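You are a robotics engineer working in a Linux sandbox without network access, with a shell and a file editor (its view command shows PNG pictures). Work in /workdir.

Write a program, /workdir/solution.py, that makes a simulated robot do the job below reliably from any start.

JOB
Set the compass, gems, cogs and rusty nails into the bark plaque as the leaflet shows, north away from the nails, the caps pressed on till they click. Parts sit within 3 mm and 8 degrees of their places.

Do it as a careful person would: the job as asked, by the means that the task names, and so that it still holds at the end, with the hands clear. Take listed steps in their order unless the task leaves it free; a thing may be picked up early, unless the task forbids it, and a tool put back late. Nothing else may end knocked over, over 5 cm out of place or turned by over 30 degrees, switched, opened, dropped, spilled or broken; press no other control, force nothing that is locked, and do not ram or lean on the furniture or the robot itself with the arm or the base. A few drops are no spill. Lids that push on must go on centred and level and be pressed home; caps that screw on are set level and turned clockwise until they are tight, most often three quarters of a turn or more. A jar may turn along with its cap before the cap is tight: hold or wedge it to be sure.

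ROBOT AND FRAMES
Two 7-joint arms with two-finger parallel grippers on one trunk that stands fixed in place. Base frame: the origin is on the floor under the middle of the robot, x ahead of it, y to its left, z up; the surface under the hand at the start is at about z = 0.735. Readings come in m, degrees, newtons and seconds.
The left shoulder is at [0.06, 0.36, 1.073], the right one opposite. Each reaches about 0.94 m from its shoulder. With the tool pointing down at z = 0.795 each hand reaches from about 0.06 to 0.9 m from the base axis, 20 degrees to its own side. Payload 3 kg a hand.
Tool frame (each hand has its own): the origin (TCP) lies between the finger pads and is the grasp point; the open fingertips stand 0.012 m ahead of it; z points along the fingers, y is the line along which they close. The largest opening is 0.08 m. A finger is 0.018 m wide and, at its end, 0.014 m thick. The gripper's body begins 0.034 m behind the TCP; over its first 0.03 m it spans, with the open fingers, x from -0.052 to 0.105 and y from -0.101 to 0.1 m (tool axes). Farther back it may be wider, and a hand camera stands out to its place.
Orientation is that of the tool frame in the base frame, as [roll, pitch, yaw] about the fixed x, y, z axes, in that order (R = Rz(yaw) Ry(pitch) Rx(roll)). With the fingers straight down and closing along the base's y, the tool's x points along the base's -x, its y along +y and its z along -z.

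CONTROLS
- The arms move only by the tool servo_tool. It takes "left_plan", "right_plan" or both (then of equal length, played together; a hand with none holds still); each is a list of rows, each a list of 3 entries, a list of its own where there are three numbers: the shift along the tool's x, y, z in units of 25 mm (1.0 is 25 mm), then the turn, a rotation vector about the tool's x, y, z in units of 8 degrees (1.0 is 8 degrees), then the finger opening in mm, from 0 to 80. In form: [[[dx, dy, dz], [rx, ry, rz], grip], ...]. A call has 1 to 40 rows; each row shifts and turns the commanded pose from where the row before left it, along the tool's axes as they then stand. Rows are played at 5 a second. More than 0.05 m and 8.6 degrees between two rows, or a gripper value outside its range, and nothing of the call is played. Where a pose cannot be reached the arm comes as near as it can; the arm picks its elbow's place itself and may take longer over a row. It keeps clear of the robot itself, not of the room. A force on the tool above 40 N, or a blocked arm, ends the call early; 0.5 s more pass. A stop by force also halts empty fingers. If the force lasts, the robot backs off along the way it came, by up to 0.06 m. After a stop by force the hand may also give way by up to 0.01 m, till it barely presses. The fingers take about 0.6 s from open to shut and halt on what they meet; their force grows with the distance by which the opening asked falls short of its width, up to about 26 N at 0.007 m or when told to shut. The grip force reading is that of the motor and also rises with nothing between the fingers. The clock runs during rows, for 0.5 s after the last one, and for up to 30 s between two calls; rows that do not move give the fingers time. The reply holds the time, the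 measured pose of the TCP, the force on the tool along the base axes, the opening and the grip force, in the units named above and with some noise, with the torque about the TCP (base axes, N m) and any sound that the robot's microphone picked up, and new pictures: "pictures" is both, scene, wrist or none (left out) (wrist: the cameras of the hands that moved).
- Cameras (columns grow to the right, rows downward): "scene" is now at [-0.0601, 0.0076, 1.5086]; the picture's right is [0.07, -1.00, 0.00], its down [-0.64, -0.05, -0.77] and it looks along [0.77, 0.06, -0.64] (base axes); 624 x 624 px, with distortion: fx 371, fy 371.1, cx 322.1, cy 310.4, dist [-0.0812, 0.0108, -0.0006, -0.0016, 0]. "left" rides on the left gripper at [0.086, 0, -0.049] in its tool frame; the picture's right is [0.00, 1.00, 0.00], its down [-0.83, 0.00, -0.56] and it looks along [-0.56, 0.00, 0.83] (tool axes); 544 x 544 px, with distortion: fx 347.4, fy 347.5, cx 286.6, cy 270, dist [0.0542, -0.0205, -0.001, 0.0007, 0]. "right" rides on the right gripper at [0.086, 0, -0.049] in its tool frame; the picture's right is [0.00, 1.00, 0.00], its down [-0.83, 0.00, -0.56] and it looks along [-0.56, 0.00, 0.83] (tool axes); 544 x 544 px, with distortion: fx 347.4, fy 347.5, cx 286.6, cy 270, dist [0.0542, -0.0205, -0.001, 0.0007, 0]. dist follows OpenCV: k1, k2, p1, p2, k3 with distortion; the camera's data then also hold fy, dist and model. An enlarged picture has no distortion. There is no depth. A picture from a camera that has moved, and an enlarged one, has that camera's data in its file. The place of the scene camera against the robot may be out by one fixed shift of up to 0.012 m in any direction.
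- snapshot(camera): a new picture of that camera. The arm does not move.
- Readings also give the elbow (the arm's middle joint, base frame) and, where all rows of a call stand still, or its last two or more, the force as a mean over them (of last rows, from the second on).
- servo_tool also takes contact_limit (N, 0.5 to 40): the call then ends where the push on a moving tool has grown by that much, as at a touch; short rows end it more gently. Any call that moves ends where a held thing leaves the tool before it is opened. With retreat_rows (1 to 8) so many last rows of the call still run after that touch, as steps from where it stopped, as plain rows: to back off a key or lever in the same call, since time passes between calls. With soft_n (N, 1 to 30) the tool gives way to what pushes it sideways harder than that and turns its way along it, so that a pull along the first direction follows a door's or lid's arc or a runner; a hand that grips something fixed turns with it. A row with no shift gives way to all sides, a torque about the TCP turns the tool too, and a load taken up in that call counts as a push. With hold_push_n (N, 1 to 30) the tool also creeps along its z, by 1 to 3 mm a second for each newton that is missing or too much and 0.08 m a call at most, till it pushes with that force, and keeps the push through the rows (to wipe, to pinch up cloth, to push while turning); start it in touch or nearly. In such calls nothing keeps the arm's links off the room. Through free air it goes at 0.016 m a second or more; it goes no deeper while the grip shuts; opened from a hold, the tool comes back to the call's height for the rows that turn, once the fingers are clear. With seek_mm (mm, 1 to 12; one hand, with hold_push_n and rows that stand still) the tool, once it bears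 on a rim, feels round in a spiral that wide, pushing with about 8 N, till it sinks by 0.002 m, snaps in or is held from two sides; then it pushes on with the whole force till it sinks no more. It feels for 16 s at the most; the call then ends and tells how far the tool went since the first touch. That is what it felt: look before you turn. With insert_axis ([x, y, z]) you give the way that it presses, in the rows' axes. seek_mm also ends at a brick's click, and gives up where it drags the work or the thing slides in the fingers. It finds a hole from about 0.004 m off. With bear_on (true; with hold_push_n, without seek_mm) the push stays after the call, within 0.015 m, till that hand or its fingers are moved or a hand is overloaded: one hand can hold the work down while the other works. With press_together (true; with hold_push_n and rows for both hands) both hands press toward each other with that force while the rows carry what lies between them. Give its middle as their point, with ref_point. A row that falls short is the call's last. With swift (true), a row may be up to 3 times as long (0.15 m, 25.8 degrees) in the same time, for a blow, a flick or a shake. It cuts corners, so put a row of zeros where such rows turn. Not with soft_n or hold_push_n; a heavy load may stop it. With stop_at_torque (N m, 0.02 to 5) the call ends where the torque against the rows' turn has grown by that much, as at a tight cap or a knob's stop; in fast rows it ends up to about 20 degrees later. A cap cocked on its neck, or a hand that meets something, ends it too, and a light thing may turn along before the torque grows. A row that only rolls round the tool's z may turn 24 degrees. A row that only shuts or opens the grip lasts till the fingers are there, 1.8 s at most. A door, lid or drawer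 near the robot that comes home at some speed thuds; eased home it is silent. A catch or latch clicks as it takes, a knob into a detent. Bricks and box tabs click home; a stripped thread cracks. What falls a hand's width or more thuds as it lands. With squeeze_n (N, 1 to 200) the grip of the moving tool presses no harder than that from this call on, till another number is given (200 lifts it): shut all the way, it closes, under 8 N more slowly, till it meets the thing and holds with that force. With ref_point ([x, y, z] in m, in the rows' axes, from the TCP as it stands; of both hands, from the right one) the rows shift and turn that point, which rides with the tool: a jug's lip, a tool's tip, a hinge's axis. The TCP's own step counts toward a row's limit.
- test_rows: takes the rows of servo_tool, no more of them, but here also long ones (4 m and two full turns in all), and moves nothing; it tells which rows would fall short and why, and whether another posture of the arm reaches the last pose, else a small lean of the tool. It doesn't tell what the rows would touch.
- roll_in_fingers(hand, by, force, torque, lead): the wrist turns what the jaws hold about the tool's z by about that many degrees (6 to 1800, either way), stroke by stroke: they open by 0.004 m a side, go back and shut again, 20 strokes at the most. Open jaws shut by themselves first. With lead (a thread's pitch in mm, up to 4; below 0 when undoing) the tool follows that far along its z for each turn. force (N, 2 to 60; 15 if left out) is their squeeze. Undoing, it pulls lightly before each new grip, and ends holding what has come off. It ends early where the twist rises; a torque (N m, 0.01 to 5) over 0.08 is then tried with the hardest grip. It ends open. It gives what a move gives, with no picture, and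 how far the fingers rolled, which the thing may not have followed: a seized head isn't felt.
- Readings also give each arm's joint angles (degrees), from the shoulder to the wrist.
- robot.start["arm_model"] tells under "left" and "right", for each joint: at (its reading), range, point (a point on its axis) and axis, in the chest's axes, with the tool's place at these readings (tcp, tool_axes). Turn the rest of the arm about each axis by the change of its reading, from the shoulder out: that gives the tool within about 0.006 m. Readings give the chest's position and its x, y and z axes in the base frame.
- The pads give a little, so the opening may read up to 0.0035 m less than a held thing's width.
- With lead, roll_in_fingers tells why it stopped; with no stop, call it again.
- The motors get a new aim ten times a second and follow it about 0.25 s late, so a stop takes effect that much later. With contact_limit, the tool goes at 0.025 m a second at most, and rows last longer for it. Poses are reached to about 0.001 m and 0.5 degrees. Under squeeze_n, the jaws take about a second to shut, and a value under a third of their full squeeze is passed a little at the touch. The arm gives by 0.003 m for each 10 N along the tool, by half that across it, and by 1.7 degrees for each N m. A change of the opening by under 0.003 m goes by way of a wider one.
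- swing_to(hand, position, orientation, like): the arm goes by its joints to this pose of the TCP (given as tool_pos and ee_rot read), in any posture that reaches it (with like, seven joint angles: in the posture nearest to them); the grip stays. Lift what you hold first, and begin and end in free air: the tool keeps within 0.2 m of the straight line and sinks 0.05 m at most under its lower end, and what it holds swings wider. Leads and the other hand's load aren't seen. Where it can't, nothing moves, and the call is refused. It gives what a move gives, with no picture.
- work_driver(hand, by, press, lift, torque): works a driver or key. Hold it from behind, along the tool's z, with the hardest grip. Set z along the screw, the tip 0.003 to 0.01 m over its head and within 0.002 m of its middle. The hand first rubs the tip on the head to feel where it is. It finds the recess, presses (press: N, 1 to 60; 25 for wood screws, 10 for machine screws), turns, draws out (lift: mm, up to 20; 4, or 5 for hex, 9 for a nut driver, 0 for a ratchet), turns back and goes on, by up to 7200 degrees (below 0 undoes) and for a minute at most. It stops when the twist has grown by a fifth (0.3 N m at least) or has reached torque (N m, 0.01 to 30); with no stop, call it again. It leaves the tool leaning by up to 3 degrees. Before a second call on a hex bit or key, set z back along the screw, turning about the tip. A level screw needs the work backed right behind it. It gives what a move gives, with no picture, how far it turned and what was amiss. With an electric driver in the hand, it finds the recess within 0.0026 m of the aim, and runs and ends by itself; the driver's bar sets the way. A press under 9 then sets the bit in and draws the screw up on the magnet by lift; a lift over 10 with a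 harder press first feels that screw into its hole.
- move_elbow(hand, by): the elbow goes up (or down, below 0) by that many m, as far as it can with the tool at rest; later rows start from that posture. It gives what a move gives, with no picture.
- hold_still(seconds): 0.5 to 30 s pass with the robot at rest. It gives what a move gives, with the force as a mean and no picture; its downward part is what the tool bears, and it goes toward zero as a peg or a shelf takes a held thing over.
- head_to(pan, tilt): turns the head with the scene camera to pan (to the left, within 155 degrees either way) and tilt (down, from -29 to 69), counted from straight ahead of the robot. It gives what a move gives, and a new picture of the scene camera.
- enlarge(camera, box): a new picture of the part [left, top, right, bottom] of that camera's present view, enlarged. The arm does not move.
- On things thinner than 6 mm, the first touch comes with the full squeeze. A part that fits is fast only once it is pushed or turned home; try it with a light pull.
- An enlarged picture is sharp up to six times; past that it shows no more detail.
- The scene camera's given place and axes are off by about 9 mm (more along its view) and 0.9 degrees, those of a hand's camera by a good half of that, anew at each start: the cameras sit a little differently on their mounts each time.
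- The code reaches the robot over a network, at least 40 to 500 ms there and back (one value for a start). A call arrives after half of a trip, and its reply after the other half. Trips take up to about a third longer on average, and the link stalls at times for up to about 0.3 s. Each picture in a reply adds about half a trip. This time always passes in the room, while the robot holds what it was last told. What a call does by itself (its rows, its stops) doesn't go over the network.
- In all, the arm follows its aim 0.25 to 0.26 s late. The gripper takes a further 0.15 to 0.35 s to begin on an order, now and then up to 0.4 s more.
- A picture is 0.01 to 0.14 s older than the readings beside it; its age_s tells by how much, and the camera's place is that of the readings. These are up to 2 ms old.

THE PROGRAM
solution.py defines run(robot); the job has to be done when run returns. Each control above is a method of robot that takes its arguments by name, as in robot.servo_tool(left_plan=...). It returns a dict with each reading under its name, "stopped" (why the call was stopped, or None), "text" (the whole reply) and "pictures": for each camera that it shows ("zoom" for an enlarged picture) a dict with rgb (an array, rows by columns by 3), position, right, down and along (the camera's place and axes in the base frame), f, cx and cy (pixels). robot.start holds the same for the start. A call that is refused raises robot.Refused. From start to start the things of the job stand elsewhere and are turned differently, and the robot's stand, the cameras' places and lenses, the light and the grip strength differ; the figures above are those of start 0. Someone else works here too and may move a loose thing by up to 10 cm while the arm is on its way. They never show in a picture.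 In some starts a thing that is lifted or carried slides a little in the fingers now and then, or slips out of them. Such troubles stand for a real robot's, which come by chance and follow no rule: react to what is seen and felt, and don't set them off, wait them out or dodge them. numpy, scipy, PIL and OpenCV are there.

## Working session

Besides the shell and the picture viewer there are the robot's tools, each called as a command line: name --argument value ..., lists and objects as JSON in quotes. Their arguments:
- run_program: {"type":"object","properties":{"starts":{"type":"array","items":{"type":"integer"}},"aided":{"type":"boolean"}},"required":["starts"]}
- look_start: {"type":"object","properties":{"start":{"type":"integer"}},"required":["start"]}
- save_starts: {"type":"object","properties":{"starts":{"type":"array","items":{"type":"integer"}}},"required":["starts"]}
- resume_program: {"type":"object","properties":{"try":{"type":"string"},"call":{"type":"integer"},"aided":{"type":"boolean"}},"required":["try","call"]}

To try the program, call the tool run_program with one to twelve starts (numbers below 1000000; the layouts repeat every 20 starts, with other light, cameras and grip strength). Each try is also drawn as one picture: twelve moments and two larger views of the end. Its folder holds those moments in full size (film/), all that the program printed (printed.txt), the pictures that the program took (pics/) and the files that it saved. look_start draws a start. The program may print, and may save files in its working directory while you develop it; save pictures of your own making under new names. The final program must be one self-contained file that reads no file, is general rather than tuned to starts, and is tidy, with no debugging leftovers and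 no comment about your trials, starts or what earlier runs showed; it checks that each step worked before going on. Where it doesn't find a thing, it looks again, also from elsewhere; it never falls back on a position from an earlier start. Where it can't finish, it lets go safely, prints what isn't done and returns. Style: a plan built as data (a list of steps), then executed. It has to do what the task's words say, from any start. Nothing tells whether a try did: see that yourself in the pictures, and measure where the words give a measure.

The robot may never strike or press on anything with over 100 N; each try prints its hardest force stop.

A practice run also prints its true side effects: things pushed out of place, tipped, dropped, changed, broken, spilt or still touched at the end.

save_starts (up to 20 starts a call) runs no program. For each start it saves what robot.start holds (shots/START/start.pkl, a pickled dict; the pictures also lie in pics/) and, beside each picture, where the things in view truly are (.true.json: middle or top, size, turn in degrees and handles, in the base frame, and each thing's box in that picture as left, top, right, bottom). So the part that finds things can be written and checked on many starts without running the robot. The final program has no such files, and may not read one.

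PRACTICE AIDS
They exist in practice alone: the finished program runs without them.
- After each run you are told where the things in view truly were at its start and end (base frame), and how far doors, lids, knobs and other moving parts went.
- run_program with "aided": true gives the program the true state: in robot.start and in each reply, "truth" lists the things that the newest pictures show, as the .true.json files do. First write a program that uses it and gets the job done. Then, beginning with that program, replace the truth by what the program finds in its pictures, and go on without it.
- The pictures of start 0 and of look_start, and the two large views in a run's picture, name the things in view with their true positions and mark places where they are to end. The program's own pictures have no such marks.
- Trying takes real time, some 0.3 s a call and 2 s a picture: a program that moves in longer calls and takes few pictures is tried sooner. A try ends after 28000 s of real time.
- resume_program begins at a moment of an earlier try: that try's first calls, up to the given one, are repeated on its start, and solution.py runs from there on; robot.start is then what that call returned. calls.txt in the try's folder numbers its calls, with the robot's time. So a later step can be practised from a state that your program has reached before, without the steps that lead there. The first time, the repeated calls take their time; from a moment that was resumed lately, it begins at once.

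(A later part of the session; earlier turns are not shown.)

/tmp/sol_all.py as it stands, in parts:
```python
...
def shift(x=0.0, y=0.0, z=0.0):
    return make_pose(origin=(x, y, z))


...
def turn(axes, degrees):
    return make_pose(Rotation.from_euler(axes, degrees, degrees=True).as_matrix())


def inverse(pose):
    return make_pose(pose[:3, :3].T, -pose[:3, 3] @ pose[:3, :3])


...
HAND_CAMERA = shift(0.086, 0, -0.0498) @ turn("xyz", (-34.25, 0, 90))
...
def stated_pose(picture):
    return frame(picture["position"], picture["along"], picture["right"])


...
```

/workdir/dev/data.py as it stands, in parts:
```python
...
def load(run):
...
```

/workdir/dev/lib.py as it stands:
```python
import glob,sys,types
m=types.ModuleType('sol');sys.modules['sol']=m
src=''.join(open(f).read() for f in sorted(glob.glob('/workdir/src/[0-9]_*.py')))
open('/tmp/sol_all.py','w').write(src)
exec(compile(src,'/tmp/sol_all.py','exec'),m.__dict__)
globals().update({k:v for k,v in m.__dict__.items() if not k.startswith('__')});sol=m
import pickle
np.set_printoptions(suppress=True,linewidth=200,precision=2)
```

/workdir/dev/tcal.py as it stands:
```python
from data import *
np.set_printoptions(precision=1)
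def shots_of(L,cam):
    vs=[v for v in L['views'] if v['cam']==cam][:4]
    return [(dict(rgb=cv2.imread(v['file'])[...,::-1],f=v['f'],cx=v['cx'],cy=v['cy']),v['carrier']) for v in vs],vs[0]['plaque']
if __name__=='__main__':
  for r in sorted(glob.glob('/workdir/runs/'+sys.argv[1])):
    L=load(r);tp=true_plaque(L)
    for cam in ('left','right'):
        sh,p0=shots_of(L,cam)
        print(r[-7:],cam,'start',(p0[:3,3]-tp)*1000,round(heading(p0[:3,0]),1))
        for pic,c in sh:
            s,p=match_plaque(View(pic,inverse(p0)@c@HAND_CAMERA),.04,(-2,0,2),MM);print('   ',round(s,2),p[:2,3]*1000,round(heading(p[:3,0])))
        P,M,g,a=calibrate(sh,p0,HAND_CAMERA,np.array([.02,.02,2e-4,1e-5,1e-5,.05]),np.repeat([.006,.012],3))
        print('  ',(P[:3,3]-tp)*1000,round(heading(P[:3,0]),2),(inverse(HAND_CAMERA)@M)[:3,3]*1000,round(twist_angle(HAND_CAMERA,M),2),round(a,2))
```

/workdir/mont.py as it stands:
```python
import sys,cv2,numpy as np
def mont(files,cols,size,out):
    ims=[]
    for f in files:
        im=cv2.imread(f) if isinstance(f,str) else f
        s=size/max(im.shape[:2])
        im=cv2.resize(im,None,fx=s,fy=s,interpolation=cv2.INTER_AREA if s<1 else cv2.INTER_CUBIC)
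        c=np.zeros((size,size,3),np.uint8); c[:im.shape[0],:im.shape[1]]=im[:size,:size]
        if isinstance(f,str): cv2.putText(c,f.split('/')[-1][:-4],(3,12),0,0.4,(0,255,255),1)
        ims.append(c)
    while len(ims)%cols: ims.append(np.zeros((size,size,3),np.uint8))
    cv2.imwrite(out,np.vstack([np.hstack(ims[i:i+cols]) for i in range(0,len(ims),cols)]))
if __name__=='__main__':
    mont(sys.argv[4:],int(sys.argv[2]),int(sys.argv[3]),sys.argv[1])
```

```bash
cd /workdir && cat src/7_job.py
```

```text
# ------------------------------------------------------------------------------------- the job

ATTEMPTS = 8
HOVER = 0.045               # how far short of a part the hand stops for a last look
HEAD_LOOKS = [np.array([-0.04, y, BOARD]) for y in (-0.28, 0, 0.28)]
FAR_LOOKS = [np.array([-0.33, y, TABLE]) for y in (-0.28, 0, 0.28)]
HAND_LOOKS = [np.array([x, y, BOARD]) for x, y in ((0.13, 0), (-0.04, 0), (0.13, 0.2), (-0.04, 0.2), (0.05, 0.36),
                                                   (0.13, -0.2), (-0.04, -0.2), (0.05, -0.36))]


class Worker:
    """The robot at its work, and what it knows of the parts."""

    def __init__(self, robot):
        self.robot = robot
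        self.arms = [Arm(robot, "right"), Arm(robot, "left")]
        self.head = Camera(robot, "scene", np.eye(4))
        self.arm = None                 # the one that is over the board
        self.held = None                # the kind of part in its fingers, and the grip
        self.fixtures = list(FIXTURES)
        self.first_views, self.bare_plaque = [], None
        self.drift = np.eye(4)          # of the plaque between its cleats
        self.loose, self.seated = [], {}
        self.failed_grips = []

    def room(self, without=()):
        parts = [*self.loose, *self.seated.values()]
        return Room(self.fixtures, [part for part in parts if part not in without])

    def use(self, arm):
        """Clears the board for this arm or, with None, for the head's view."""
        if self.arm not in (arm, None):
            self.arm.park(self.room())
        self.arm = arm
        return arm

    def tolls(self):
        """What it costs to call on each arm."""
        return {arm: float(arm is not self.arm) for arm in self.arms}

    def nearest_arm(self, *places):
        def cost(arm):
            slack = [arm.slack(tool_pose(place)) for place in places]
            return sum(max(0.03 - value, 0) for value in slack) - slack[0] / 20 + 0.008 * (arm is not self.arm)
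        return self.use(min(self.arms, key=cost))

    # --- getting ready

    def get_ready(self):
        paths = [arm.path([raised(arm.aim, max(arm.rest_pose[2, 3] - arm.aim[2, 3], 0)), arm.rest_pose], 0.045)
                 for arm in self.arms]
        for arm, path in zip(self.arms, paths):
            arm.opening = 0.08
            arm.play(path)
            arm.rest_joints = arm.joints
        self.find_plaque()
        self.first_views = [self.head.view(place, 0.19) for place in HEAD_LOOKS]
        self.bare_plaque = self.plaque_view()
        self.fixtures.append(find_leaflet(self.first_views[1]))
        for arm in reversed(self.arms):
            self.use(arm).calibrate(self.head.plaque, self.room())
        self.loose = survey([(view, place, 0.25) for view, place in zip(self.first_views, HEAD_LOOKS)],
                            self.wanted(), [])

    def find_plaque(self):
        for pan, tilt in ((0, 47), (25, 45), (-25, 45), (0, 58), (50, 45), (-50, 45)):
            self.head.carrier = stated_pose(self.robot.head_to(pan=pan, tilt=tilt)["pictures"]["scene"])
            eye, along = self.head.carrier[:3, 3], self.head.carrier[:3, 2]
            self.head.plaque = shift(*(eye + along * (TABLE_IN_BASE - TABLE - eye[2]) / along[2]))
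            score, pose = match_plaque(self.head.view(np.zeros(3), 0.36), 0.25, range(-30, 31, 5))
            if score > 0.5:
                self.head.plaque = self.head.plaque @ pose
                return self.head.calibrate([self.head.plaque_shot()], np.array([1e-5] * 5 + [0.1]),
                                           np.repeat([0.01, 0.016], 3))
        raise Setback("the plaque is nowhere to be seen")

    def plaque_view(self):
        return self.head.view(np.zeros(3), 0.125)

    def track_plaque(self):
        view = self.plaque_view()
        if (drift := plaque_drift(self.bare_plaque, view)) is not None:
            self.drift = drift
        return view

    def seat(self, step):
        return self.drift @ step.seat

    # --- looking for parts

    def wanted(self):
        return [step.kind for step in PLAN if step not in self.seated]

    def head_looks(self, far=False):
        self.use(None)
        looks = [(self.head.view(place, 0.19), place, 0.25, first) for place, first in zip(HEAD_LOOKS, self.first_views)]
        return looks + [(self.head.view(place, 0.19), place, 0.22) for place in FAR_LOOKS if far]

    def hand_looks(self, place):
        self.nearest_arm(place).face(place, 0.05, self.room(), reach=0.24)
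        return [(self.arm.camera.view(place, 0.15), place, 0.14)]

    def guesses(self, kind):
        """Yields likely poses of a part of this kind, looking farther and closer as they prove wrong."""
        wrong = []

        def offer(parts):
            for part in parts[:1]:
                yield part
                wrong.append(Part(kind, part.pose))

        yield from offer([part for part in self.loose if part.kind is kind])
        wrong.clear()
        for far in (False, True):
            self.loose = survey(self.head_looks(far), self.wanted(), [*self.seated.values(), *wrong])
            yield from offer([part for part in self.loose if part.kind is kind])
        for place in HAND_LOOKS:
            known = [*self.seated.values(), *(part for part in self.loose if part.kind is not kind), *wrong]
            yield from offer(survey(self.hand_looks(place), [kind], known))

    def inspect(self, guess, seat):
        """Looks at a part from close by until its pose is plain. Gives the part and the views, or None."""
        kind, target, views = guess.kind, guess.middle, []
        arm = self.nearest_arm(target, seat[:3, 3])
        arm.opening = 0.08
        for _ in range(4):
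            arm.face(target, kind.radius, self.room([guess]), views, 0.2 if kind is NAIL else 0.16)
            views.append(arm.camera.view(target, kind.size + 0.025))
            part = identify(kind, views, target, 0.0105 if PLAQUE.covers(target) else 0.021)
            if part.score < 0.35:
                return None
            if part.score > 0.5 and len(views) >= 2 + (kind.domed and part.tilt > 8):
                return part, views
            if part.score > 0.6:
                target = part.middle
        return None

    def find(self, kind, seat):
        for guess in self.guesses(kind):
            found = self.inspect(guess, seat)
            self.loose = [part for part in self.loose if part is not guess]
            if found:
                part, views = found
                if all(other.kind is not kind or distance(other.pose, part.pose) > 8 * MM
                       for other in self.seated.values()):
                    self.loose.insert(0, part)
                    return part, views
        raise DeadEnd(f"the {kind.name} cannot be found")

    # --- planning a move

    def ways_down(self, part, step, room):
        """(cost, rough grip or not, function that lists where a grip can let go) for each sort of move."""
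        kind, spots = part.kind, free_spots(part, room)
        ways = [(0, False, lambda grip: seatings(kind, self.seat(step), grip, room))] if step else []
        ways.append((5, False, lambda grip: set_downs(kind, grip, spots, room)))
        if kind.domed and part.tilt > 45:
            ways += [(cost, rough, lambda grip: set_downs(kind, grip, spots, room, on_side=True))
                     for cost, rough in ((10, False), (11, True))]
        return ways

    def choose(self, part, step, handled):
        """The best grip, and whether it takes the part straight to its seat; None if there is none."""
        kind, room, arms = part.kind, self.room([part]), self.tolls()

        def best(way):
            toll, rough, releases = way
            known, failed = {}, []

            def with_release(grip):
                key = grip if kind.period or rough or kind is NAIL else (grip.arm, grip.style)
                if key not in known:
                    known[key] = releases(grip)
                return [(cost, replace(grip, release=tool)) for cost, tool in known[key][:1]]

            options = grips(part, arms, rough)
            for test in (with_release, partial(fitting, kind, room))[::-1 if toll else 1]:
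                options = cheapest_first(options, test)
            for cost, grip in options:
                if len(failed) > 25:
                    break
                if not any(grip.resembles(other) for other in failed + self.failed_grips):
                    arm, hover = self.use(grip.arm), grip.tool @ shift(0, 0, -HOVER)
                    if arm.reaches(*arm.route(arm.aim, hover, room, 0.08), grip.tool,
                                   *arm.route(grip.tool, grip.release, room, grip.opening)):
                        return [(cost, (grip, toll == 0))]
                    failed.append(grip)
            return []

        ways = [(way[0] + (way[0] > 0) * (part.tilt < 8) * min(2 * handled, 8), way)
                for way in self.ways_down(part, step, room)]
        return next(cheapest_first(ways, best, 2 * TOO_COSTLY), (0, None))[1]

    def covering(self, part):
        """A loose part that lies over this one, or None."""
        above = np.vstack([apply(part.pose, part.kind.shells[0] * share) + UP * height
                           for share in (0.3, 0.6, 0.9) for height in np.arange(6, 25, 3) * MM])
        return next((other for other in self.loose if other is not part and other.score > 0.55
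                     and other.middle[2] > part.middle[2] + 4 * MM and Room([], [other]).gaps(above).min() < 0), None)

    # --- moving a part

    def pick_up(self, part, views, grip):
        kind, arm = part.kind, self.use(grip.arm)
        arm.opening = grip.opening
        arm.travel(grip.tool @ shift(0, 0, -HOVER), self.room(), rest=3)
        view = arm.camera.view(part.middle, kind.size + 0.012)
        pose = refine(kind, part.pose, [*views, view], TUMBLED_DOUBT if part.tilt > 8 else LEVEL_DOUBT)
        if visible_edges(kind, pose, view)[1] > 0.7 and agreement(kind, pose, [view]) < 0.25:
            raise Setback(f"the {kind.name} is no longer where it was")
        tool = pose @ inverse(grip.hold)
        if arm.creep(tool @ shift(0, 0, -0.018), 5, 5 * MM) or arm.creep(tool, 5, 3 * MM):
            if distance(arm.at, tool) > 2.5 * MM:
                raise Setback(f"the fingers met something on the way to the {kind.name}")
        arm.grip(0)
        hold = inverse(arm.at) @ pose
        hold[1, 3] = 0
        grip = replace(grip, tool=arm.at, hold=hold)
        if not -5 * MM < arm.width - width_across(kind, hold) < 2.5 * MM or arm.width < 1.5 * MM:
            raise Setback(f"the fingers did not close on the {kind.name}")
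        self.loose.remove(part)
        self.held = kind, grip
        if arm.creep(raised(arm.aim, 0.02), 10, 4 * MM):
            self.check_hold()
            arm.creep(grip.tool, 5)
            self.held = None
            raise Setback(f"the {kind.name} is caught")
        arm.move(raised(arm.aim, 0.025), stride=0.015)
        self.check_hold()

    def shove(self, part):
        """Pushes a part out of a place where the fingers cannot close on it."""
        room = self.room([part])
        for arm, start, end in itertools.islice(shoves(part, self.tolls(), room), 12):
            if self.use(arm).reaches(*arm.route(arm.aim, raised(start, HOVER), room, 0.08), start, end):
                break
        else:
            raise DeadEnd(f"there is no way to take hold of the {part.kind.name}")
        arm.opening = 0
        arm.travel(raised(start, HOVER), self.room())
        if not (arm.creep(raised(start, 0.015), 4, 5 * MM) or arm.creep(start, 4, 3 * MM)):
            arm.creep(end, 3)
            part.pose = shift(*(arm.at - start)[:3, 3]) @ part.pose
        arm.move(raised(arm.aim, HOVER), stride=0.01)

    def check_hold(self):
        """Feels whether the part is still in the fingers, and looks how it sits there."""
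        (kind, grip), arm = self.held, self.arm
        if arm.width < max(1.5 * MM, kind.radius):
            self.held = None
            raise Setback(f"the {kind.name} slipped out of the fingers")
        pose = arm.at @ grip.hold
        part = held_fit(kind, pose, arm.at, arm.camera.view(pose[:3, 3], kind.size + 0.012))
        if part.score > 0.35:
            grip.hold = inverse(arm.at) @ part.pose

    def carry(self, releases, height):
        """Goes to this height over the best of the release poses that is in reach, and gives that pose."""
        arm, room = self.arm, self.room()
        yaw = arm.coordinates(arm.aim)[3]
        for _, tool in sorted(releases, key=lambda r: r[0] + abs(arm.coordinates(r[1])[3] - yaw) / 250)[:10]:
            route = arm.route(arm.aim, raised(tool, height), room, arm.width)
            if arm.reaches(*route, tool):
                arm.move(*route, stride=0.035, rest=3)
                return tool
        return None

    def open_hand(self, rise=0.0):
        arm, self.held = self.arm, None
        arm.grip(min(arm.width + RELEASE + MM, 0.08), rise)
        arm.creep(raised(arm.aim, 0.016), 8, 4 * MM)
        arm.move(raised(arm.aim, 0.035), stride=0.02)

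    def put_down(self):
        """Sets the part in the hand down where there is room to take it anew."""
        (kind, grip), arm = self.held, self.arm
        for _, _, releases in self.ways_down(Part(kind, grip.tool @ grip.hold), None, self.room()):
            if (tool := self.carry(releases(grip), 0.03)) is not None:
                break
        else:
            tool = grip.tool
            arm.travel(raised(tool, 0.03), self.room())
        arm.creep(raised(tool, 6 * MM), 4, 5 * MM) or arm.creep(raised(tool, -1.5 * MM), 3, 1.5 * MM)
        pose = arm.at @ grip.hold
        self.open_hand()
        self.loose.insert(0, Part(kind, pose, 1))

    def insert(self, step, tool):
        """Lowers the part in the hand into its seat, feeling for the way in if it catches."""
        (kind, grip), arm = self.held, self.arm
        goal = tool @ grip.hold
        for _ in range(3):
            self.check_hold()
            tool = goal @ inverse(grip.hold)
            if arm.slack(tool) < 0 or self.room().hand_gap(raised(tool, 1.5 * MM), arm.width + 3 * MM) < 0:
                raise Setback(f"the {kind.name} has shifted too far in the fingers")
            arm.heard = ""
            for height, stride in ((step.entry + 7 * MM, 4 * MM), (step.entry + 2 * MM, 2 * MM),
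                                   (0 if kind is NAIL else -2 * MM, 2 * MM)):
                if arm.creep(raised(tool, height), 4, stride):
                    break
            deep_enough = tool[2, 3] + max(2.4 * MM, 0.4 * step.entry)
            if arm.at[2, 3] > deep_enough and arm.width > kind.radius and kind is not NAIL:
                arm.seek()
                arm.creep(raised(arm.aim, tool[2, 3] - arm.at[2, 3] - 2 * MM))
            if arm.at[2, 3] < deep_enough:
                return
            arm.creep(raised(arm.aim, step.entry + 0.014), 15, 4 * MM)
        raise Setback(f"the {kind.name} does not go in")

    def press_home(self):
        """Presses the cap till it clicks or, if no click is heard, till it holds against a light pull."""
        arm = self.arm
        for push in (16, 28):
            arm.creep(raised(arm.aim, -(3 + 0.3 * push) * MM), push, 1.2 * MM)
            if "snap" in arm.heard or "click" in arm.heard:
                return
        arm.creep(raised(arm.aim, MM), 40)
        if not arm.creep(raised(arm.aim, 4 * MM), 3, MM):
            raise Setback("the cap does not click home")

    def look_at_seat(self, step):
        """The part as seen at its seat, from up to three sides if a doubt remains."""
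        kind, place, views = step.kind, step.seat[:3, 3], []
        arm = self.nearest_arm(place)
        arm.opening = 0.08
        while True:
            arm.face(place, kind.radius, self.room([self.seated.get(step)]), views, 0.2 if kind is NAIL else 0.16)
            views.append(arm.camera.view(place, kind.size + 0.012))
            part = seated_fit(kind, self.seat(step), views)
            if not in_seat(part, self.seat(step)):
                self.track_plaque()
            if part.score > 0.4 and in_seat(part, self.seat(step)) or len(views) == 3:
                return part

    def move_part(self, part, views, step, handled=0):
        """Takes a part to the step's seat, or else to a better place. Tells whether it went to the seat."""
        if not (choice := self.choose(part, step, handled)):
            self.shove(part)
            return False
        grip, direct = choice
        self.failed_grips.append(grip)
        self.pick_up(part, views, grip)
        self.failed_grips.clear()
        tool = None
        if direct:
            self.track_plaque()
            tool = self.carry(seatings(part.kind, self.seat(step), self.held[1], self.room()), step.entry + 0.02)
        if tool is None:
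            self.put_down()
            return False
        self.insert(step, tool)
        if step.clicks:
            self.press_home()
            self.seated[step] = Part(step.kind, self.seat(step), 1)
        self.open_hand(0 if step.clicks else max(self.arm.at[2, 3] - self.arm.aim[2, 3], 0) + 0.7 * MM)
        return True

    def attempt(self, step, handled):
        part, views = self.find(step.kind, step.seat)
        if step.clicks or not in_seat(part, self.seat(step), 1 + handled / 20):
            if cover := self.covering(part):
                self.loose.sort(key=lambda other: other is not cover)
                self.move_part(*self.find(cover.kind, cover.pose), None)
                return
            if not self.move_part(part, views, step, handled) or step.clicks:
                return
            part = self.look_at_seat(step)
            if part.score < 0.35:
                raise Setback(f"the {step.kind.name} is not in its seat")
            self.loose.insert(0, part)
            if not in_seat(part, self.seat(step)):
                return
        self.loose.remove(part)
        self.seated[step] = replace(part, score=1)

    def let_go(self):
        """Puts down what the hand holds, and lifts the hand clear."""
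        if not (arm := self.arm):
            return
        try:
            arm.play([arm.aim])
            if self.held and arm.width > 1.5 * MM:
                arm.creep(raised(arm.aim, 0.025), 15, 4 * MM)
                self.put_down()
        except (Setback, self.robot.Refused):
            arm.creep(raised(arm.aim, TABLE - arm.aim[2, 3]), 4, 4 * MM)
        if arm.at[2, 3] < 0.05 or self.held:
            self.open_hand()

    def do(self, step):
        for handled in range(ATTEMPTS):
            if step in self.seated:
                return
            try:
                self.attempt(step, handled)
            except DeadEnd as setback:
                return print(f"{step.name}: {setback}")
            except (Setback, self.robot.Refused) as setback:
                print(f"{step.name}: {setback}")
                self.let_go()
                self.loose = survey(self.head_looks(), self.wanted(), list(self.seated.values()))

    def review(self):
        """Looks over the plaque and forgets the steps that no longer hold."""
        self.use(None)
        view = self.track_plaque()
        covered = [kind for step in self.seated for kind in step.after]
        for step in [step for step in self.seated if step.kind not in covered]:
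            part = seated_fit(step.kind, self.seat(step), [view])
            if part.score < 0.4 or not in_seat(part, self.seat(step)):
                part = self.look_at_seat(step)
                if part.score < 0.25 or not in_seat(part, self.seat(step), 1.3):
                    del self.seated[step]

    def ready_for(self, step):
        return all(other in self.seated for other in PLAN if other.kind in step.after)


def run(robot):
    worker = Worker(robot)
    try:
        worker.get_ready()
        for _ in range(3):
            for step in PLAN:
                if worker.ready_for(step):
                    worker.do(step)
            worker.review()
            if not worker.wanted():
                break
    except (Setback, robot.Refused) as setback:
        print(f"Stopping: {setback}")
    try:
        worker.let_go()
        worker.use(None)
    except (Setback, robot.Refused) as setback:
        print(f"The hand is not clear: {setback}")
    undone = [step.name for step in PLAN if step not in worker.seated]
    print("Not done: " + "; ".join(undone) if undone else "The plaque is complete.")
```

```bash
cd /workdir && cat src/5_arm.py; cat dev/data.py dev/rec.py
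```

```text
# ---------------------------------------------------------------------------- cameras and arms

HAND_CAMERA = shift(0.086, 0, -0.0498) @ turn("xyz", (-34.25, 0, 90))
FINGERTIP = 12 * MM
ARM_LENGTH, WRIST_OFFSET, HAND_LENGTH = 0.719, 0.088, 0.207
CALIBRATION_POSES = ((-0.07, -0.09, 0.15, 0, 0), (-0.02, 0.06, 0.13, -20, 10),     # x, y, z, yaw, lean
                     (0, -0.08, 0.12, 90, -10), (-0.02, 0, 0.14, 170, 10))


def tool_pose(position, yaw=0.0, lean=0.0, roll=0.0):
    """Fingers down. At yaw 0 the camera looks north; a positive lean raises it."""
    return make_pose(turn("ZYX", (yaw, lean, roll))[:3, :3] * (-1, 1, -1), position)


def tool_angles(tool):
    return Rotation.from_matrix(tool[:3, :3] * (-1, 1, -1)).as_euler("ZYX", degrees=True)


def stated_pose(picture):
    return frame(picture["position"], picture["along"], picture["right"])


class Camera:
    """A camera on a carrier: the head or a tool."""

    def __init__(self, robot, name, mount):
        self.robot, self.name, self.mount = robot, name, mount
        self.lens = robot.start["pictures"].get(name) or robot.snapshot(camera=name)["pictures"][name]
        self.carrier = stated_pose(self.lens)       # in the base frame
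        self.plaque = np.eye(4)                     # in the base frame
        self.gain = np.ones(3)

    @property
    def pose(self):
        return inverse(self.plaque) @ self.carrier @ self.mount

    def picture(self, points):
        """An enlarged picture that holds these points."""
        lens, size = self.lens, len(self.lens["rgb"])
        local = apply(inverse(self.pose), points)
        flat = np.clip(local[:, :2] / np.maximum(local[:, 2:], 0.02), -1.2, 1.2)
        pixels = flat * (1 + lens["dist"][0] * (flat ** 2).sum(1, keepdims=True)) * lens["f"]
        pixels = np.clip(pixels + (lens["cx"], lens["cy"]), 0, size)
        side = int(np.clip(np.ptp(pixels, axis=0).max(), size / 6, size))
        left, top = (int(v) for v in np.clip((pixels.min(0) + pixels.max(0) - side) / 2, 0, size - side))
        return self.robot.enlarge(camera=self.name, box=[left, top, left + side, top + side])["pictures"]["zoom"]

    def view(self, middle, radius):
        around = middle + ring(radius, count=8) @ frame(middle, middle - self.pose[:3, 3], self.pose[:3, 0])[:3, :3].T
        return View(self.picture(around), self.pose, self.gain)

    def plaque_shot(self):
        return self.picture(grid((-0.105, 0.11), (-0.075, 0.075), 0)), self.carrier

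    def calibrate(self, shots, plaque_leeway, mount_leeway):
        plaque, mount, gain, agreement = calibrate(shots, self.plaque, self.mount, plaque_leeway, mount_leeway)
        if agreement < 0.55:
            raise Setback(f"the {self.name} camera cannot make out the plaque")
        self.plaque, self.mount, self.gain = plaque, mount, gain


class Arm:
    def __init__(self, robot, side):
        self.robot, self.side = robot, side
        self.inward = 1 if side == "right" else -1
        self.camera = Camera(robot, side, HAND_CAMERA)
        self.shoulder = np.add(robot.start["arm_model"][side]["point"][0], robot.start["chest position"])
        self.heard, self.rest_joints = "", None
        self.read(robot.start)
        self.commanded = self.camera.carrier        # in the base frame
        self.opening = min(self.width, 0.08)

    def read(self, reply):
        self.camera.carrier = shift(*reply[f"{self.side}_tool_pos"]) @ turn("xyz", reply[f"{self.side}_ee_rot"])
        self.width = reply[f"{self.side}_gripper_width"]
        self.joints = np.array(reply[f"{self.side}_joint angles"])
        self.heard += str(reply.get("heard", ""))

    @property
    def at(self):
        return inverse(self.camera.plaque) @ self.camera.carrier

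    @property
    def aim(self):
        return inverse(self.camera.plaque) @ self.commanded

    def wrist(self, tool):
        """From the shoulder to the wrist."""
        return apply(tool, (0, 0, -HAND_LENGTH)) - apply(inverse(self.camera.plaque), self.shoulder)

    def easy_yaw(self, tool):
        """The yaw at which the last joint stands in the middle of its range."""
        return heading(self.wrist(tool)) + 45 * self.inward

    def coordinates(self, tool):
        """Position, yaw, lean and roll, with the yaw counted the way that the wrist can turn."""
        yaw, lean, roll = tool_angles(tool)
        easy = self.easy_yaw(tool)
        return np.array([*tool[:3, 3], easy + wrap(yaw - easy), lean, roll])

    def slack(self, tool):
        """By how much the arm is short of being stretched out."""
        wrist = self.wrist(tool)
        along = wrist @ tool[:3, 2]
        return ARM_LENGTH - np.hypot(along, np.sqrt(wrist @ wrist - along ** 2) - WRIST_OFFSET)

    def strain(self, tool):
        """A cost that grows toward the limits of the arm's reach and of its wrist."""
        twist = abs(self.coordinates(tool)[3] - self.easy_yaw(tool))
        slack = self.slack(tool)
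        return twist / 400 + max(twist - 135, 0) / 6 + (max(0.03 - slack, 0) * 55) ** 2 + 100 * (slack < 0 or twist > 162)

    def drawn_in(self, tool):
        """The pose moved toward the shoulder until it is within easy reach."""
        while self.slack(tool) < 0.025:
            tool = shift(*unit(self.wrist(tool)[:2]) * -0.01) @ tool
        return tool

    def between(self, start, goal, stride, swing=8.0):
        a, b = self.coordinates(start), self.coordinates(goal)
        count = int(max(distance(start, goal) / stride, abs(b - a)[3:].sum() / swing)) + 1
        return [tool_pose(c[:3], *c[3:]) for c in np.linspace(a, b, count + 1)[1:]]

    def rows(self, poses):
        steps = [inverse(a) @ b for a, b in zip([self.aim] + poses, poses)]
        return [[(step[:3, 3] / 0.025).tolist(),
                 (Rotation.from_matrix(step[:3, :3]).as_rotvec(degrees=True) / 8).tolist(),
                 float(np.clip(self.opening / MM, 0, 80))] for step in steps]

    def path(self, goals, stride, swing=8.0):
        return [pose for a, b in zip([self.aim, *goals], goals) for pose in self.between(a, b, stride, swing)]

    def play(self, poses, **options):
        reply = self.robot.servo_tool(**{f"{self.side}_plan": self.rows(poses)}, **options)
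        self.read(reply)
        pressing = np.linalg.norm(reply[f"{self.side}_ft_force"]) > 3.5 and not reply["stopped"]
        self.commanded = self.camera.plaque @ poses[-1] if pressing else self.camera.carrier
        return reply["stopped"]

    def move(self, *goals, stride=0.045, rest=2):
        """Moves through free air and comes to rest."""
        poses = self.path(goals, stride) + [goals[-1]] * rest
        for first in range(0, len(poses), 40):
            if stopped := self.play(poses[first:first + 40]):
                raise Setback(f"the {self.side} arm {stopped}")
        if distance(self.at, goals[-1]) > 8 * MM or twist_angle(self.at, goals[-1]) > 3:
            raise Setback(f"the {self.side} arm fell short of its goal")

    def grip(self, opening, rise=0.0):
        self.opening = opening
        self.play([raised(self.aim, rise)] * 3)

    def creep(self, goal, limit=4.0, stride=2 * MM):
        """Moves slowly toward goal and tells whether a push of limit newtons stopped it."""
        return bool(self.play(self.path([goal], stride, 4)[:39] + [goal], contact_limit=limit))

    def seek(self):
        """Feels round, pressing lightly, until what it holds sinks in."""
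        self.play([self.aim] * 6, hold_push_n=5, seek_mm=3.5, insert_axis=(-self.aim[2, :3]).tolist())
        self.commanded = self.camera.carrier

    def route(self, start, goal, room, opening):
        """Waypoints up from start, across above everything in the way, and down to goal."""
        if distance(start, goal) < 0.03 and twist_angle(start, goal) < 15:
            return [goal]
        margin = min(0.015, room.hand_gap(start, opening), room.hand_gap(goal, opening)) - MM
        slack = min(0.008, self.slack(start), self.slack(goal)) - MM
        for height, back in ((0.05, 0), (0.08, 0), (0.08, 0.03), (0.13, 0), (0.13, 0.05), (0.18, 0.08), (0.24, 0.1)):
            over = [shift(-back, 0, max(height - pose[2, 3], 0)) @ pose for pose in (start, goal)]
            if all(self.slack(pose) > slack and room.hand_gap(pose, opening) > margin
                   for pose in self.between(*over, 0.02)):
                break
        return [pose for pose, end in zip(over, (start, goal)) if distance(pose, end) > MM] + [goal]

    def reaches(self, *goals):
        for stride, swing in ((0.1, 25), (0.2, 50), (0.4, 90)):
            if len(poses := self.path(goals, stride, swing)) <= 40:
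                break
        try:
            return "fall short" not in self.robot.test_rows(**{f"{self.side}_plan": self.rows(poses)})["text"]
        except self.robot.Refused:
            return False

    def travel(self, goal, room, **options):
        self.move(*self.route(self.aim, goal, room, max(self.width, self.opening)), **options)

    @property
    def rest_pose(self):
        return inverse(self.camera.plaque) @ tool_pose((0.42, -0.5 * self.inward, 1.03), 20 * self.inward)

    def park(self, room):
        """Goes out of the way, and back to its first posture there if the elbow has wandered."""
        if distance(self.aim, self.rest_pose) > 0.02:
            self.travel(self.rest_pose, room, rest=0)
        if abs(self.joints - self.rest_joints).max() > 25:
            rest = self.camera.plaque @ self.rest_pose
            angles = Rotation.from_matrix(rest[:3, :3]).as_euler("xyz", degrees=True)
            with suppress(self.robot.Refused):
                self.read(self.robot.swing_to(hand=self.side, position=rest[:3, 3].tolist(),
                                              orientation=angles.tolist(), like=self.rest_joints.tolist()))
                self.commanded = self.camera.carrier

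    def calibrate(self, plaque, room):
        """Looks at the plaque from four sides to learn where it is and how the camera sits on the hand."""
        self.camera.plaque, shots = plaque, []
        for x, y, z, yaw, lean in CALIBRATION_POSES:
            self.travel(self.drawn_in(tool_pose((x, y * self.inward, z), yaw * self.inward, lean)), room, rest=3)
            shots.append(self.camera.plaque_shot())
        self.camera.calibrate(shots, np.array([0.02, 0.02, 2e-4, 1e-5, 1e-5, 0.05]), np.repeat([0.006, 0.012], 3))

    def face(self, target, radius, room, earlier=(), reach=0.16):
        """Goes where the camera sees the target well, and from another side than the earlier views."""
        probes = target + np.vstack([ring(0.7 * radius, count=6), [(0, 0, 0)]]) + (0, 0, 3 * MM)
        yaw_now, options = self.coordinates(self.aim)[3], []
        for yaw, (slant, lean), far in itertools.product(range(0, 360, 20), ((36, 0), (20, 0), (50, -12), (20, 20)),
                                                         (0, 0.05)):
            tool = tool_pose((0, 0, 0), yaw, lean)
            eye = target + apply(turn("ZY", (yaw, -slant)), UP * (reach + far))
            tool[:3, 3] = eye - apply(tool, self.camera.mount[:3, 3])
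            cost = abs(slant - 36) / 50 + abs(lean) / 50 + 10 * far + self.strain(tool)
            cost += abs(self.coordinates(tool)[3] - yaw_now) / 200
            cost += sum(max(45 - angle(eye - target, view.eye - target), 0) / 12 for view in earlier)
            if tool[2, 3] > 0.04:
                options.append((cost + 5 * room.hidden_share(probes, eye), tool))
        clear = (tool for _, tool in by_cost(options) if room.hand_gap(tool, 0.08) > 0.012)
        for tool in itertools.islice(clear, 12):
            route = self.route(self.aim, tool, room, max(self.width, self.opening))
            if self.reaches(*route):
                return self.move(*route)
        raise Setback(f"the {self.side} hand finds no place to look from")
from lib import *
import glob,json,os
NAMES={'bezel':BEZEL,'compass':COMPASS,'teal':TEAL_GEM,'orange':ORANGE_GEM,'large brass':LARGE_COG,'copper':MEDIUM_COG,'small steel':SMALL_COG,'dome cap':CAP,'nail':NAIL}
def kind_of(n):
    for k,v in NAMES.items():
        if k in n: return v
def load(run):
    L=pickle.load(open(f'{run}/log.pkl','rb'));fs=sorted(glob.glob(f'{run}/pics/*zoom.png'),key=lambda f:int(os.path.basename(f).split('_')[0]))
    for v in L['views']: v['file']=fs[v['i']];v['run']=run
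    if run.split('/')[-1][:3] in ('009','010'):
        for cam in ('scene','left','right'):
            vs=[v for v in L['views'] if v['cam']==cam]
            for v in vs: v['plaque'],v['mount'],v['gain']=vs[-1]['plaque'],vs[-1]['mount'],1
            g=colour_gain([view(v) for v in vs if v['tag'] in ('cal','headcal')])
            for v in vs: v['gain']=g
    return L
def view(v):
    p=dict(rgb=cv2.imread(v['file'])[...,::-1],f=v['f'],cx=v['cx'],cy=v['cy'])
    return View(p,inverse(v['plaque'])@v['carrier']@v['mount'],v['gain'])
def true_plaque(L):
    for v in L['views']:
        for t in v['truth'] or []:
            if t['name']=='bark plaque': return np.array([*t['centre'][:2],0.775])
def all_truth(L):
    T={}
    for v in L['views']:
        for t in v['truth'] or []:
            if 'centre' in t and kind_of(t['name']): T.setdefault((t['name'],round(t['centre'][0]*50),round(t['centre'][1]*50)),t)
    return list(T.values())
RUNS=['/workdir/runs/009_start4','/workdir/runs/009_start6']+sorted(glob.glob('/workdir/runs/010_*'),key=lambda r:int(r.split('start')[1]))
def part_views():
    out=[]
    for r in RUNS:
        L=load(r);tp=true_plaque(L);g={}
        for v in L['views']:
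            if v['tag'][:1]==('part',): g.setdefault(str(v['tag'][2]['centre']),[]).append(v)
        for vs in g.values():
            t=vs[0]['tag'][2]
            out.append(dict(run=r.split('start')[1],kind=kind_of(t['name']),t=t,c=np.array(t['centre'])-tp,vs=vs))
    return out
import sys; sys.path.append('/workdir')
from mont import mont
def draw(v,part,r=None,size=300,text=''):
    r=r or part.kind.size+0.01
    c=v.project(part.middle);h=r*v.scale(part.middle);s=size/2/h
    M=np.float32([[s,0,size/2-s*c[0]],[0,s,size/2-s*c[1]]])
    im=cv2.warpAffine(np.clip(v.rgb*1.2,0,255).astype(np.uint8)[...,::-1],M,(size,size),flags=cv2.INTER_CUBIC)
    for x,y in v.project(part.kind.edges(part.pose,v.eye)[:,:3])*s+M[:,2]: cv2.circle(im,(round(x),round(y)),1,(255,0,255),-1)
    cv2.putText(im,text,(3,16),0,.55,(0,255,255),1);return im


# ======== DEV RECORDER
import pickle as _pk, time as _time, traceback as _tb, os as _os, sys as _sys
_LOG = {'views': [], 'calls': [], 'notes': []}
_F = [None]
np.set_printoptions(suppress=True, linewidth=200, precision=1)
def _p(*a):
    if _F[0] is None: _F[0] = open('trace.txt', 'w')
    print(*a, file=_F[0], flush=True)
class _Rec:
    def __init__(s, r): s._r = r; s.start = r.start; s.Refused = r.Refused; s.nz = 0; s.n = 0; s.truth = r.start.get('truth'); s.t = 0
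    def __getattr__(s, n):
        f = getattr(s._r, n)
        def g(**k):
            s.n += 1
            d = f(**k)
            if d.get('truth') is not None: s.truth = d['truth']
            s.t = d.get('time_s', s.t)
            if n == 'enlarge': s.nz += 1
            ex = [l for l in d['text'].split('\n') if not l.startswith(('left_', 'right_', 'left j', 'right j', 'time', 'chest', 'head', 'every row', 'stops so far')) and 'times; it has' not in l]
            side = 'left' if 'left_plan' in k or k.get('hand') == 'left' else 'right'
            if n in ('servo_tool', 'swing_to'):
                _p('   .', s.t, side[0], n[:2], len(k.get(side + '_plan', [])), {a: b for a, b in k.items() if 'plan' not in a}, d[side + '_tool_pos'], d[side + '_ee_rot'], 'w', d[side + '_gripper_width'], 'F', d[side + '_ft_force'], 'q', [round(q) for q in d[side + '_joint angles']], *ex)
            elif ex: _p('   .', n, *[e[:260] for e in ex])
            return d
        return g
_pic0 = Camera.picture
def _pic(self, points):
    p = _pic0(self, points)
    _LOG['views'].append(dict(i=self.robot.nz - 1, cam=self.name, carrier=self.carrier, mount=self.mount, plaque=self.plaque, gain=self.gain, f=p['f'], cx=p['cx'], cy=p['cy'], truth=self.robot.truth, tag=_TAG[0], t=self.robot.t, middle=np.mean(points, 0), by=[f.name for f in _tb.extract_stack()[-6:-1]]))
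    return p
Camera.picture = _pic
_TAG = ['']

_NAMES={'bezel':BEZEL,'compass':COMPASS,'teal':TEAL_GEM,'orange':ORANGE_GEM,'large brass':LARGE_COG,'copper':MEDIUM_COG,'small steel':SMALL_COG,'dome cap':CAP,'nail':NAIL}
_TP=[None]
def _kind_of(n):
    for k,v in _NAMES.items():
        if k in n: return v
def _desc(p):
    if p is None: return 'None'
    r=_TAG[1]; s=f"{p.kind.name} {p.middle*1000} T{p.tilt:.0f} yaw{np.degrees(np.arctan2(p.pose[1,0],p.pose[0,0])) if p.kind is not NAIL else np.degrees(np.arctan2(p.pose[1,2],p.pose[0,2])):.0f} s{p.score:.2f}"
    for t in r.truth or []:
        if t['name']=='bark plaque' and _TP[0] is None: _TP[0]=np.array([*t['centre'][:2],0.775])
    if _TP[0] is not None:
        c=[(np.linalg.norm(np.array(t['centre'])-_TP[0]-p.middle),i,t) for i,t in enumerate(r.truth or []) if 'centre' in t and _kind_of(t['name']) is p.kind]
        if c:
            t=min(c)[2]; s+=f" | err {(p.middle-np.array(t['centre'])+_TP[0])*1000} T{t.get('tilt')} yaw{t.get('yaw',t.get('turn'))}"
    return s
def _hook(cls,name,before=None,after=None):
    f=getattr(cls,name) if isinstance(cls,type) else cls[name]
    def g(*a,**k):
        t0=_time.process_time()
        if before: _p(f'> {name}',before(*a,**k))
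        try: r=f(*a,**k)
        except Setback as e: _p(f'! {name}',e); raise
        if after: _p(f'< {name}',after(r,*a,**k),f'[{_time.process_time()-t0:.1f}s z{_TAG[1].nz-1}]')
        return r
    if isinstance(cls,type): setattr(cls,name,g)
    else: cls[name]=g
def _gd(g): return f"{g.arm.side} {g.arm.coordinates(g.tool)*[1000,1000,1000,1,1,1]} style {tuple(map(float,g.style))} open {g.opening*1000:.0f}"
_hook(Worker,'attempt',lambda s,st,h:f'======== {st.name} #{h} t={_TAG[1].t} call={_TAG[1].n}')
_hook(Worker,'choose',None,lambda r,*a:(_gd(r[0])+f' direct={r[1]}') if r else 'NONE')
_hook(Worker,'shove',lambda s,p:'',lambda r,s,p:_desc(p))
_hook(Worker,'put_down',lambda s:'')
_hook(Worker,'let_go',lambda s:'')
_hook(Worker,'review',lambda s:'=========')
_hook(Worker,'insert',lambda s,st,t:str(s.arm.coordinates(t)*[1000,1000,1000,1,1,1]),lambda r,s,st,t:str(s.arm.coordinates(s.arm.at)*[1000,1000,1000,1,1,1]))
_hook(globals(),'survey',None,lambda r,*a:''.join('\n      '+_desc(p) for p in r))
_hook(globals(),'held_fit',None,lambda r,k,pose,tool,v:_desc(r)+f' moved {(inverse(tool)@r.pose-inverse(tool)@pose)[:3,3]*1000} {twist_angle(r.pose,pose):.1f}deg')
_hook(globals(),'seated_fit',None,lambda r,k,st,v:_desc(r)+f' off {(r.pose-st)[:3,3]*1000} ok={in_seat(r,st)}')
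_hook(globals(),'plaque_drift',None,lambda r,*a:None if r is None else f'{r[:2,3]*1000} {np.degrees(r[1,0]):.2f}')
_ins0=Worker.inspect
_id0=identify
def _ins(self,guess,seat):
    global identify
    def idf(*a,**k):
        t0=_time.process_time();r=_id0(*a,**k);_p('  id',_desc(r),f'[{_time.process_time()-t0:.1f}s z{_TAG[1].nz-1}]');return r
    identify=idf
    try: return _ins0(self,guess,seat)
    finally: identify=_id0
Worker.inspect=_ins
_play0=Arm.play
def _play(self,poses,**k):
    r=_play0(self,poses,**k);_LOG['calls'].append((self.side,len(poses),k,r,self.at,self.aim));return r
Arm.play=_play
_run0 = run
def run(robot):
    r = _Rec(robot); _LOG['robot'] = None; _TAG.append(r)
    try: _run0(r)
    except Exception: print(_tb.format_exc()); _p(_tb.format_exc())
    _pk.dump(_LOG, open('log.pkl', 'wb'))
    _p('END t', r.t, 'cpu', _time.process_time(), 'zooms', r.nz)
```

```bash
cd /workdir/dev && python3 tcal.py 020_start37; cat lib.py; cat ../start0/pics/000_left.json; python3 - <<'E'
import pickle,glob
import numpy as np
from lib import *
for f in sorted(glob.glob('/workdir/shots/*/start.pkl'),key=lambda s:int(s.split('/')[-2])):
    s=pickle.load(open(f,'rb'))
    o=f.split('/')[-2]
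    for side in ('left','right'):
        if side not in s['pictures']: continue
        p=s['pictures'][side]
        T=shift(*s[f"{side}_tool_pos"]) @ turn("xyz", s[f"{side}_ee_rot"])
        M=inverse(T)@stated_pose(p)
        d=inverse(HAND_CAMERA)@M
        o+=f" {side} {d[:3,3]*1000} {Rotation.from_matrix(d[:3,:3]).as_rotvec(degrees=True).round(2)} f{p['f']:.0f} {p['rgb'].shape}"
    print(o)
E
```

```text
start37 left start [30.7 -5.7  0. ] -0.3
    0.45 [-26.   8.] 2
    0.32 [-11.  25.] -2
    0.39 [-8. -7.] 0
    0.34 [-22.  -7.] 0
   [13.3 -0.5 -0. ] 3.53 [-11.1  -6.   -2.7] 3.28 0.61
start37 right start [30.7 -5.7  0. ] -0.3
    0.57 [-35.   5.] 0
    0.66 [-35.   7.] 0
    0.45 [-30.  -1.] 0
    0.6 [-27.   6.] 0
   [-0.2  0.4  0. ] -0.14 [0.1 3.  5. ] 0.42 0.98
import glob,sys,types
m=types.ModuleType('sol');sys.modules['sol']=m
src=''.join(open(f).read() for f in sorted(glob.glob('/workdir/src/[0-9]_*.py')))
open('/tmp/sol_all.py','w').write(src)
exec(compile(src,'/tmp/sol_all.py','exec'),m.__dict__)
globals().update({k:v for k,v in m.__dict__.items() if not k.startswith('__')});sol=m
import pickle
np.set_printoptions(suppress=True,linewidth=200,precision=2)
{"position": [0.5247, 0.2593, 1.0501], "right": [0.0003, 1.0, -0.0006], "down": [0.8262, 0.0001, 0.5633], "along": [0.5633, -0.0006, -0.8262], "f": 347.4, "cx": 286.6, "cy": 270.0, "fy": 347.5, "dist": [0.0542, -0.0205, -0.001, 0.0007, 0], "model": "radial", "age_s": 0.096}0 left [-0.3   0.34 -0.5 ] [-0.04 -0.03 -0.01] f347 (544, 544, 3) right [-0.3  -0.66 -0.45] [-0.04 -0.03  0.01] f347 (544, 544, 3)
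1 left [-0.5   0.17 -0.25] [ 0.08  0.06 -0.  ] f347 (544, 544, 3) right [-0.2  -0.55 -0.26] [ 0.09  0.05 -0.  ] f347 (544, 544, 3)
2 left [ 0.1  -0.24 -0.53] [ 0.01 -0.07  0.  ] f347 (544, 544, 3) right [0.9  0.3  0.09] [-0.   -0.08 -0.01] f347 (544, 544, 3)
3 left [-0.1   0.03 -0.22] [ 0.08  0.01 -0.  ] f347 (544, 544, 3) right [ 0.3  -0.33 -0.23] [ 0.06  0.02 -0.  ] f347 (544, 544, 3)
4 left [ 0.1   0.23 -0.33] [ 0.03 -0.03  0.01] f347 (544, 544, 3) right [ 0.5  -0.17  0.25] [ 0.02 -0.02  0.02] f347 (544, 544, 3)
5 left [ 0.1   0.28 -0.41] [-0.02 -0.03 -0.08] f347 (544, 544, 3) right [ 0.5  -0.36 -0.  ] [-0.02 -0.02 -0.09] f347 (544, 544, 3)
6 left [ 0.1  -0.19 -0.25] [ 0.09  0.02 -0.14] f347 (544, 544, 3) right [ 0.6  -0.42  0.08] [ 0.08  0.04 -0.13] f347 (544, 544, 3)
7 left [-0.5   0.23 -0.33] [ 0.11  0.1  -0.07] f347 (544, 544, 3) right [-1.   -0.25  0.19] [ 0.13  0.11 -0.04] f347 (544, 544, 3)
8 left [-0.    0.42 -0.44] [-0.02  0.05  0.03] f347 (544, 544, 3) right [-0.6  -0.09  0.3 ] [-0.03  0.06  0.03] f347 (544, 544, 3)
9 left [-0.1   0.22  0.03] [ 0.03 -0.05 -0.1 ] f347 (544, 544, 3) right [0.6  0.16 0.47] [ 0.03 -0.06 -0.11] f347 (544, 544, 3)
10 left [-0.    0.36 -0.36] [0.03 0.05 0.02] f347 (544, 544, 3) right [0.6  0.11 0.2 ] [0.01 0.06 0.03] f347 (544, 544, 3)
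11 left [-0.    0.25 -0.19] [ 0.03  0.06 -0.01] f347 (544, 544, 3) right [-0.7  -0.06  0.44] [ 0.06  0.06 -0.03] f347 (544, 544, 3)
12 left [-0.2   0.   -0.36] [ 0.04  0.06 -0.02] f347 (544, 544, 3) right [ 0.1  -0.5   0.02] [ 0.04  0.07 -0.05] f347 (544, 544, 3)
13 left [0.2  0.11 0.2 ] [ 0.04 -0.03 -0.22] f347 (544, 544, 3) right [-0.3   0.13  0.69] [ 0.03 -0.03 -0.24] f347 (544, 544, 3)
14 left [ 0.1   0.2  -0.11] [ 0.01 -0.03 -0.06] f347 (544, 544, 3) right [ 0.5  -3.89  0.38] [ 0.03 -0.03 -0.05] f347 (544, 544, 3)
15 left [ 0.3  -1.63 -0.27] [-0.01  0.08  0.  ] f347 (544, 544, 3) right [0.2  0.3  0.45] [-0.05  0.09  0.04] f347 (544, 544, 3)
16 left [ 0.2   0.48 -0.52] [-0.06 -0.06 -0.05] f347 (544, 544, 3) right [-0.1   0.69  0.59] [-0.07 -0.06 -0.03] f347 (544, 544, 3)
17 left [ 0.4   0.17 -0.25] [0.03 0.17 0.05] f347 (544, 544, 3) right [0.4  0.33 0.59] [0.03 0.17 0.04] f347 (544, 544, 3)
18 left [-0.3   0.17 -0.25] [-0.02  0.03 -0.03] f347 (544, 544, 3) right [-0.8  -0.17  0.25] [-0.01  0.03 -0.01] f347 (544, 544, 3)
19 left [ 0.1   0.28 -0.41] [-0.05  0.01 -0.08] f347 (544, 544, 3) right [ 0.2  -0.44 -0.06] [-0.05 -0.01 -0.07] f347 (544, 544, 3)
```

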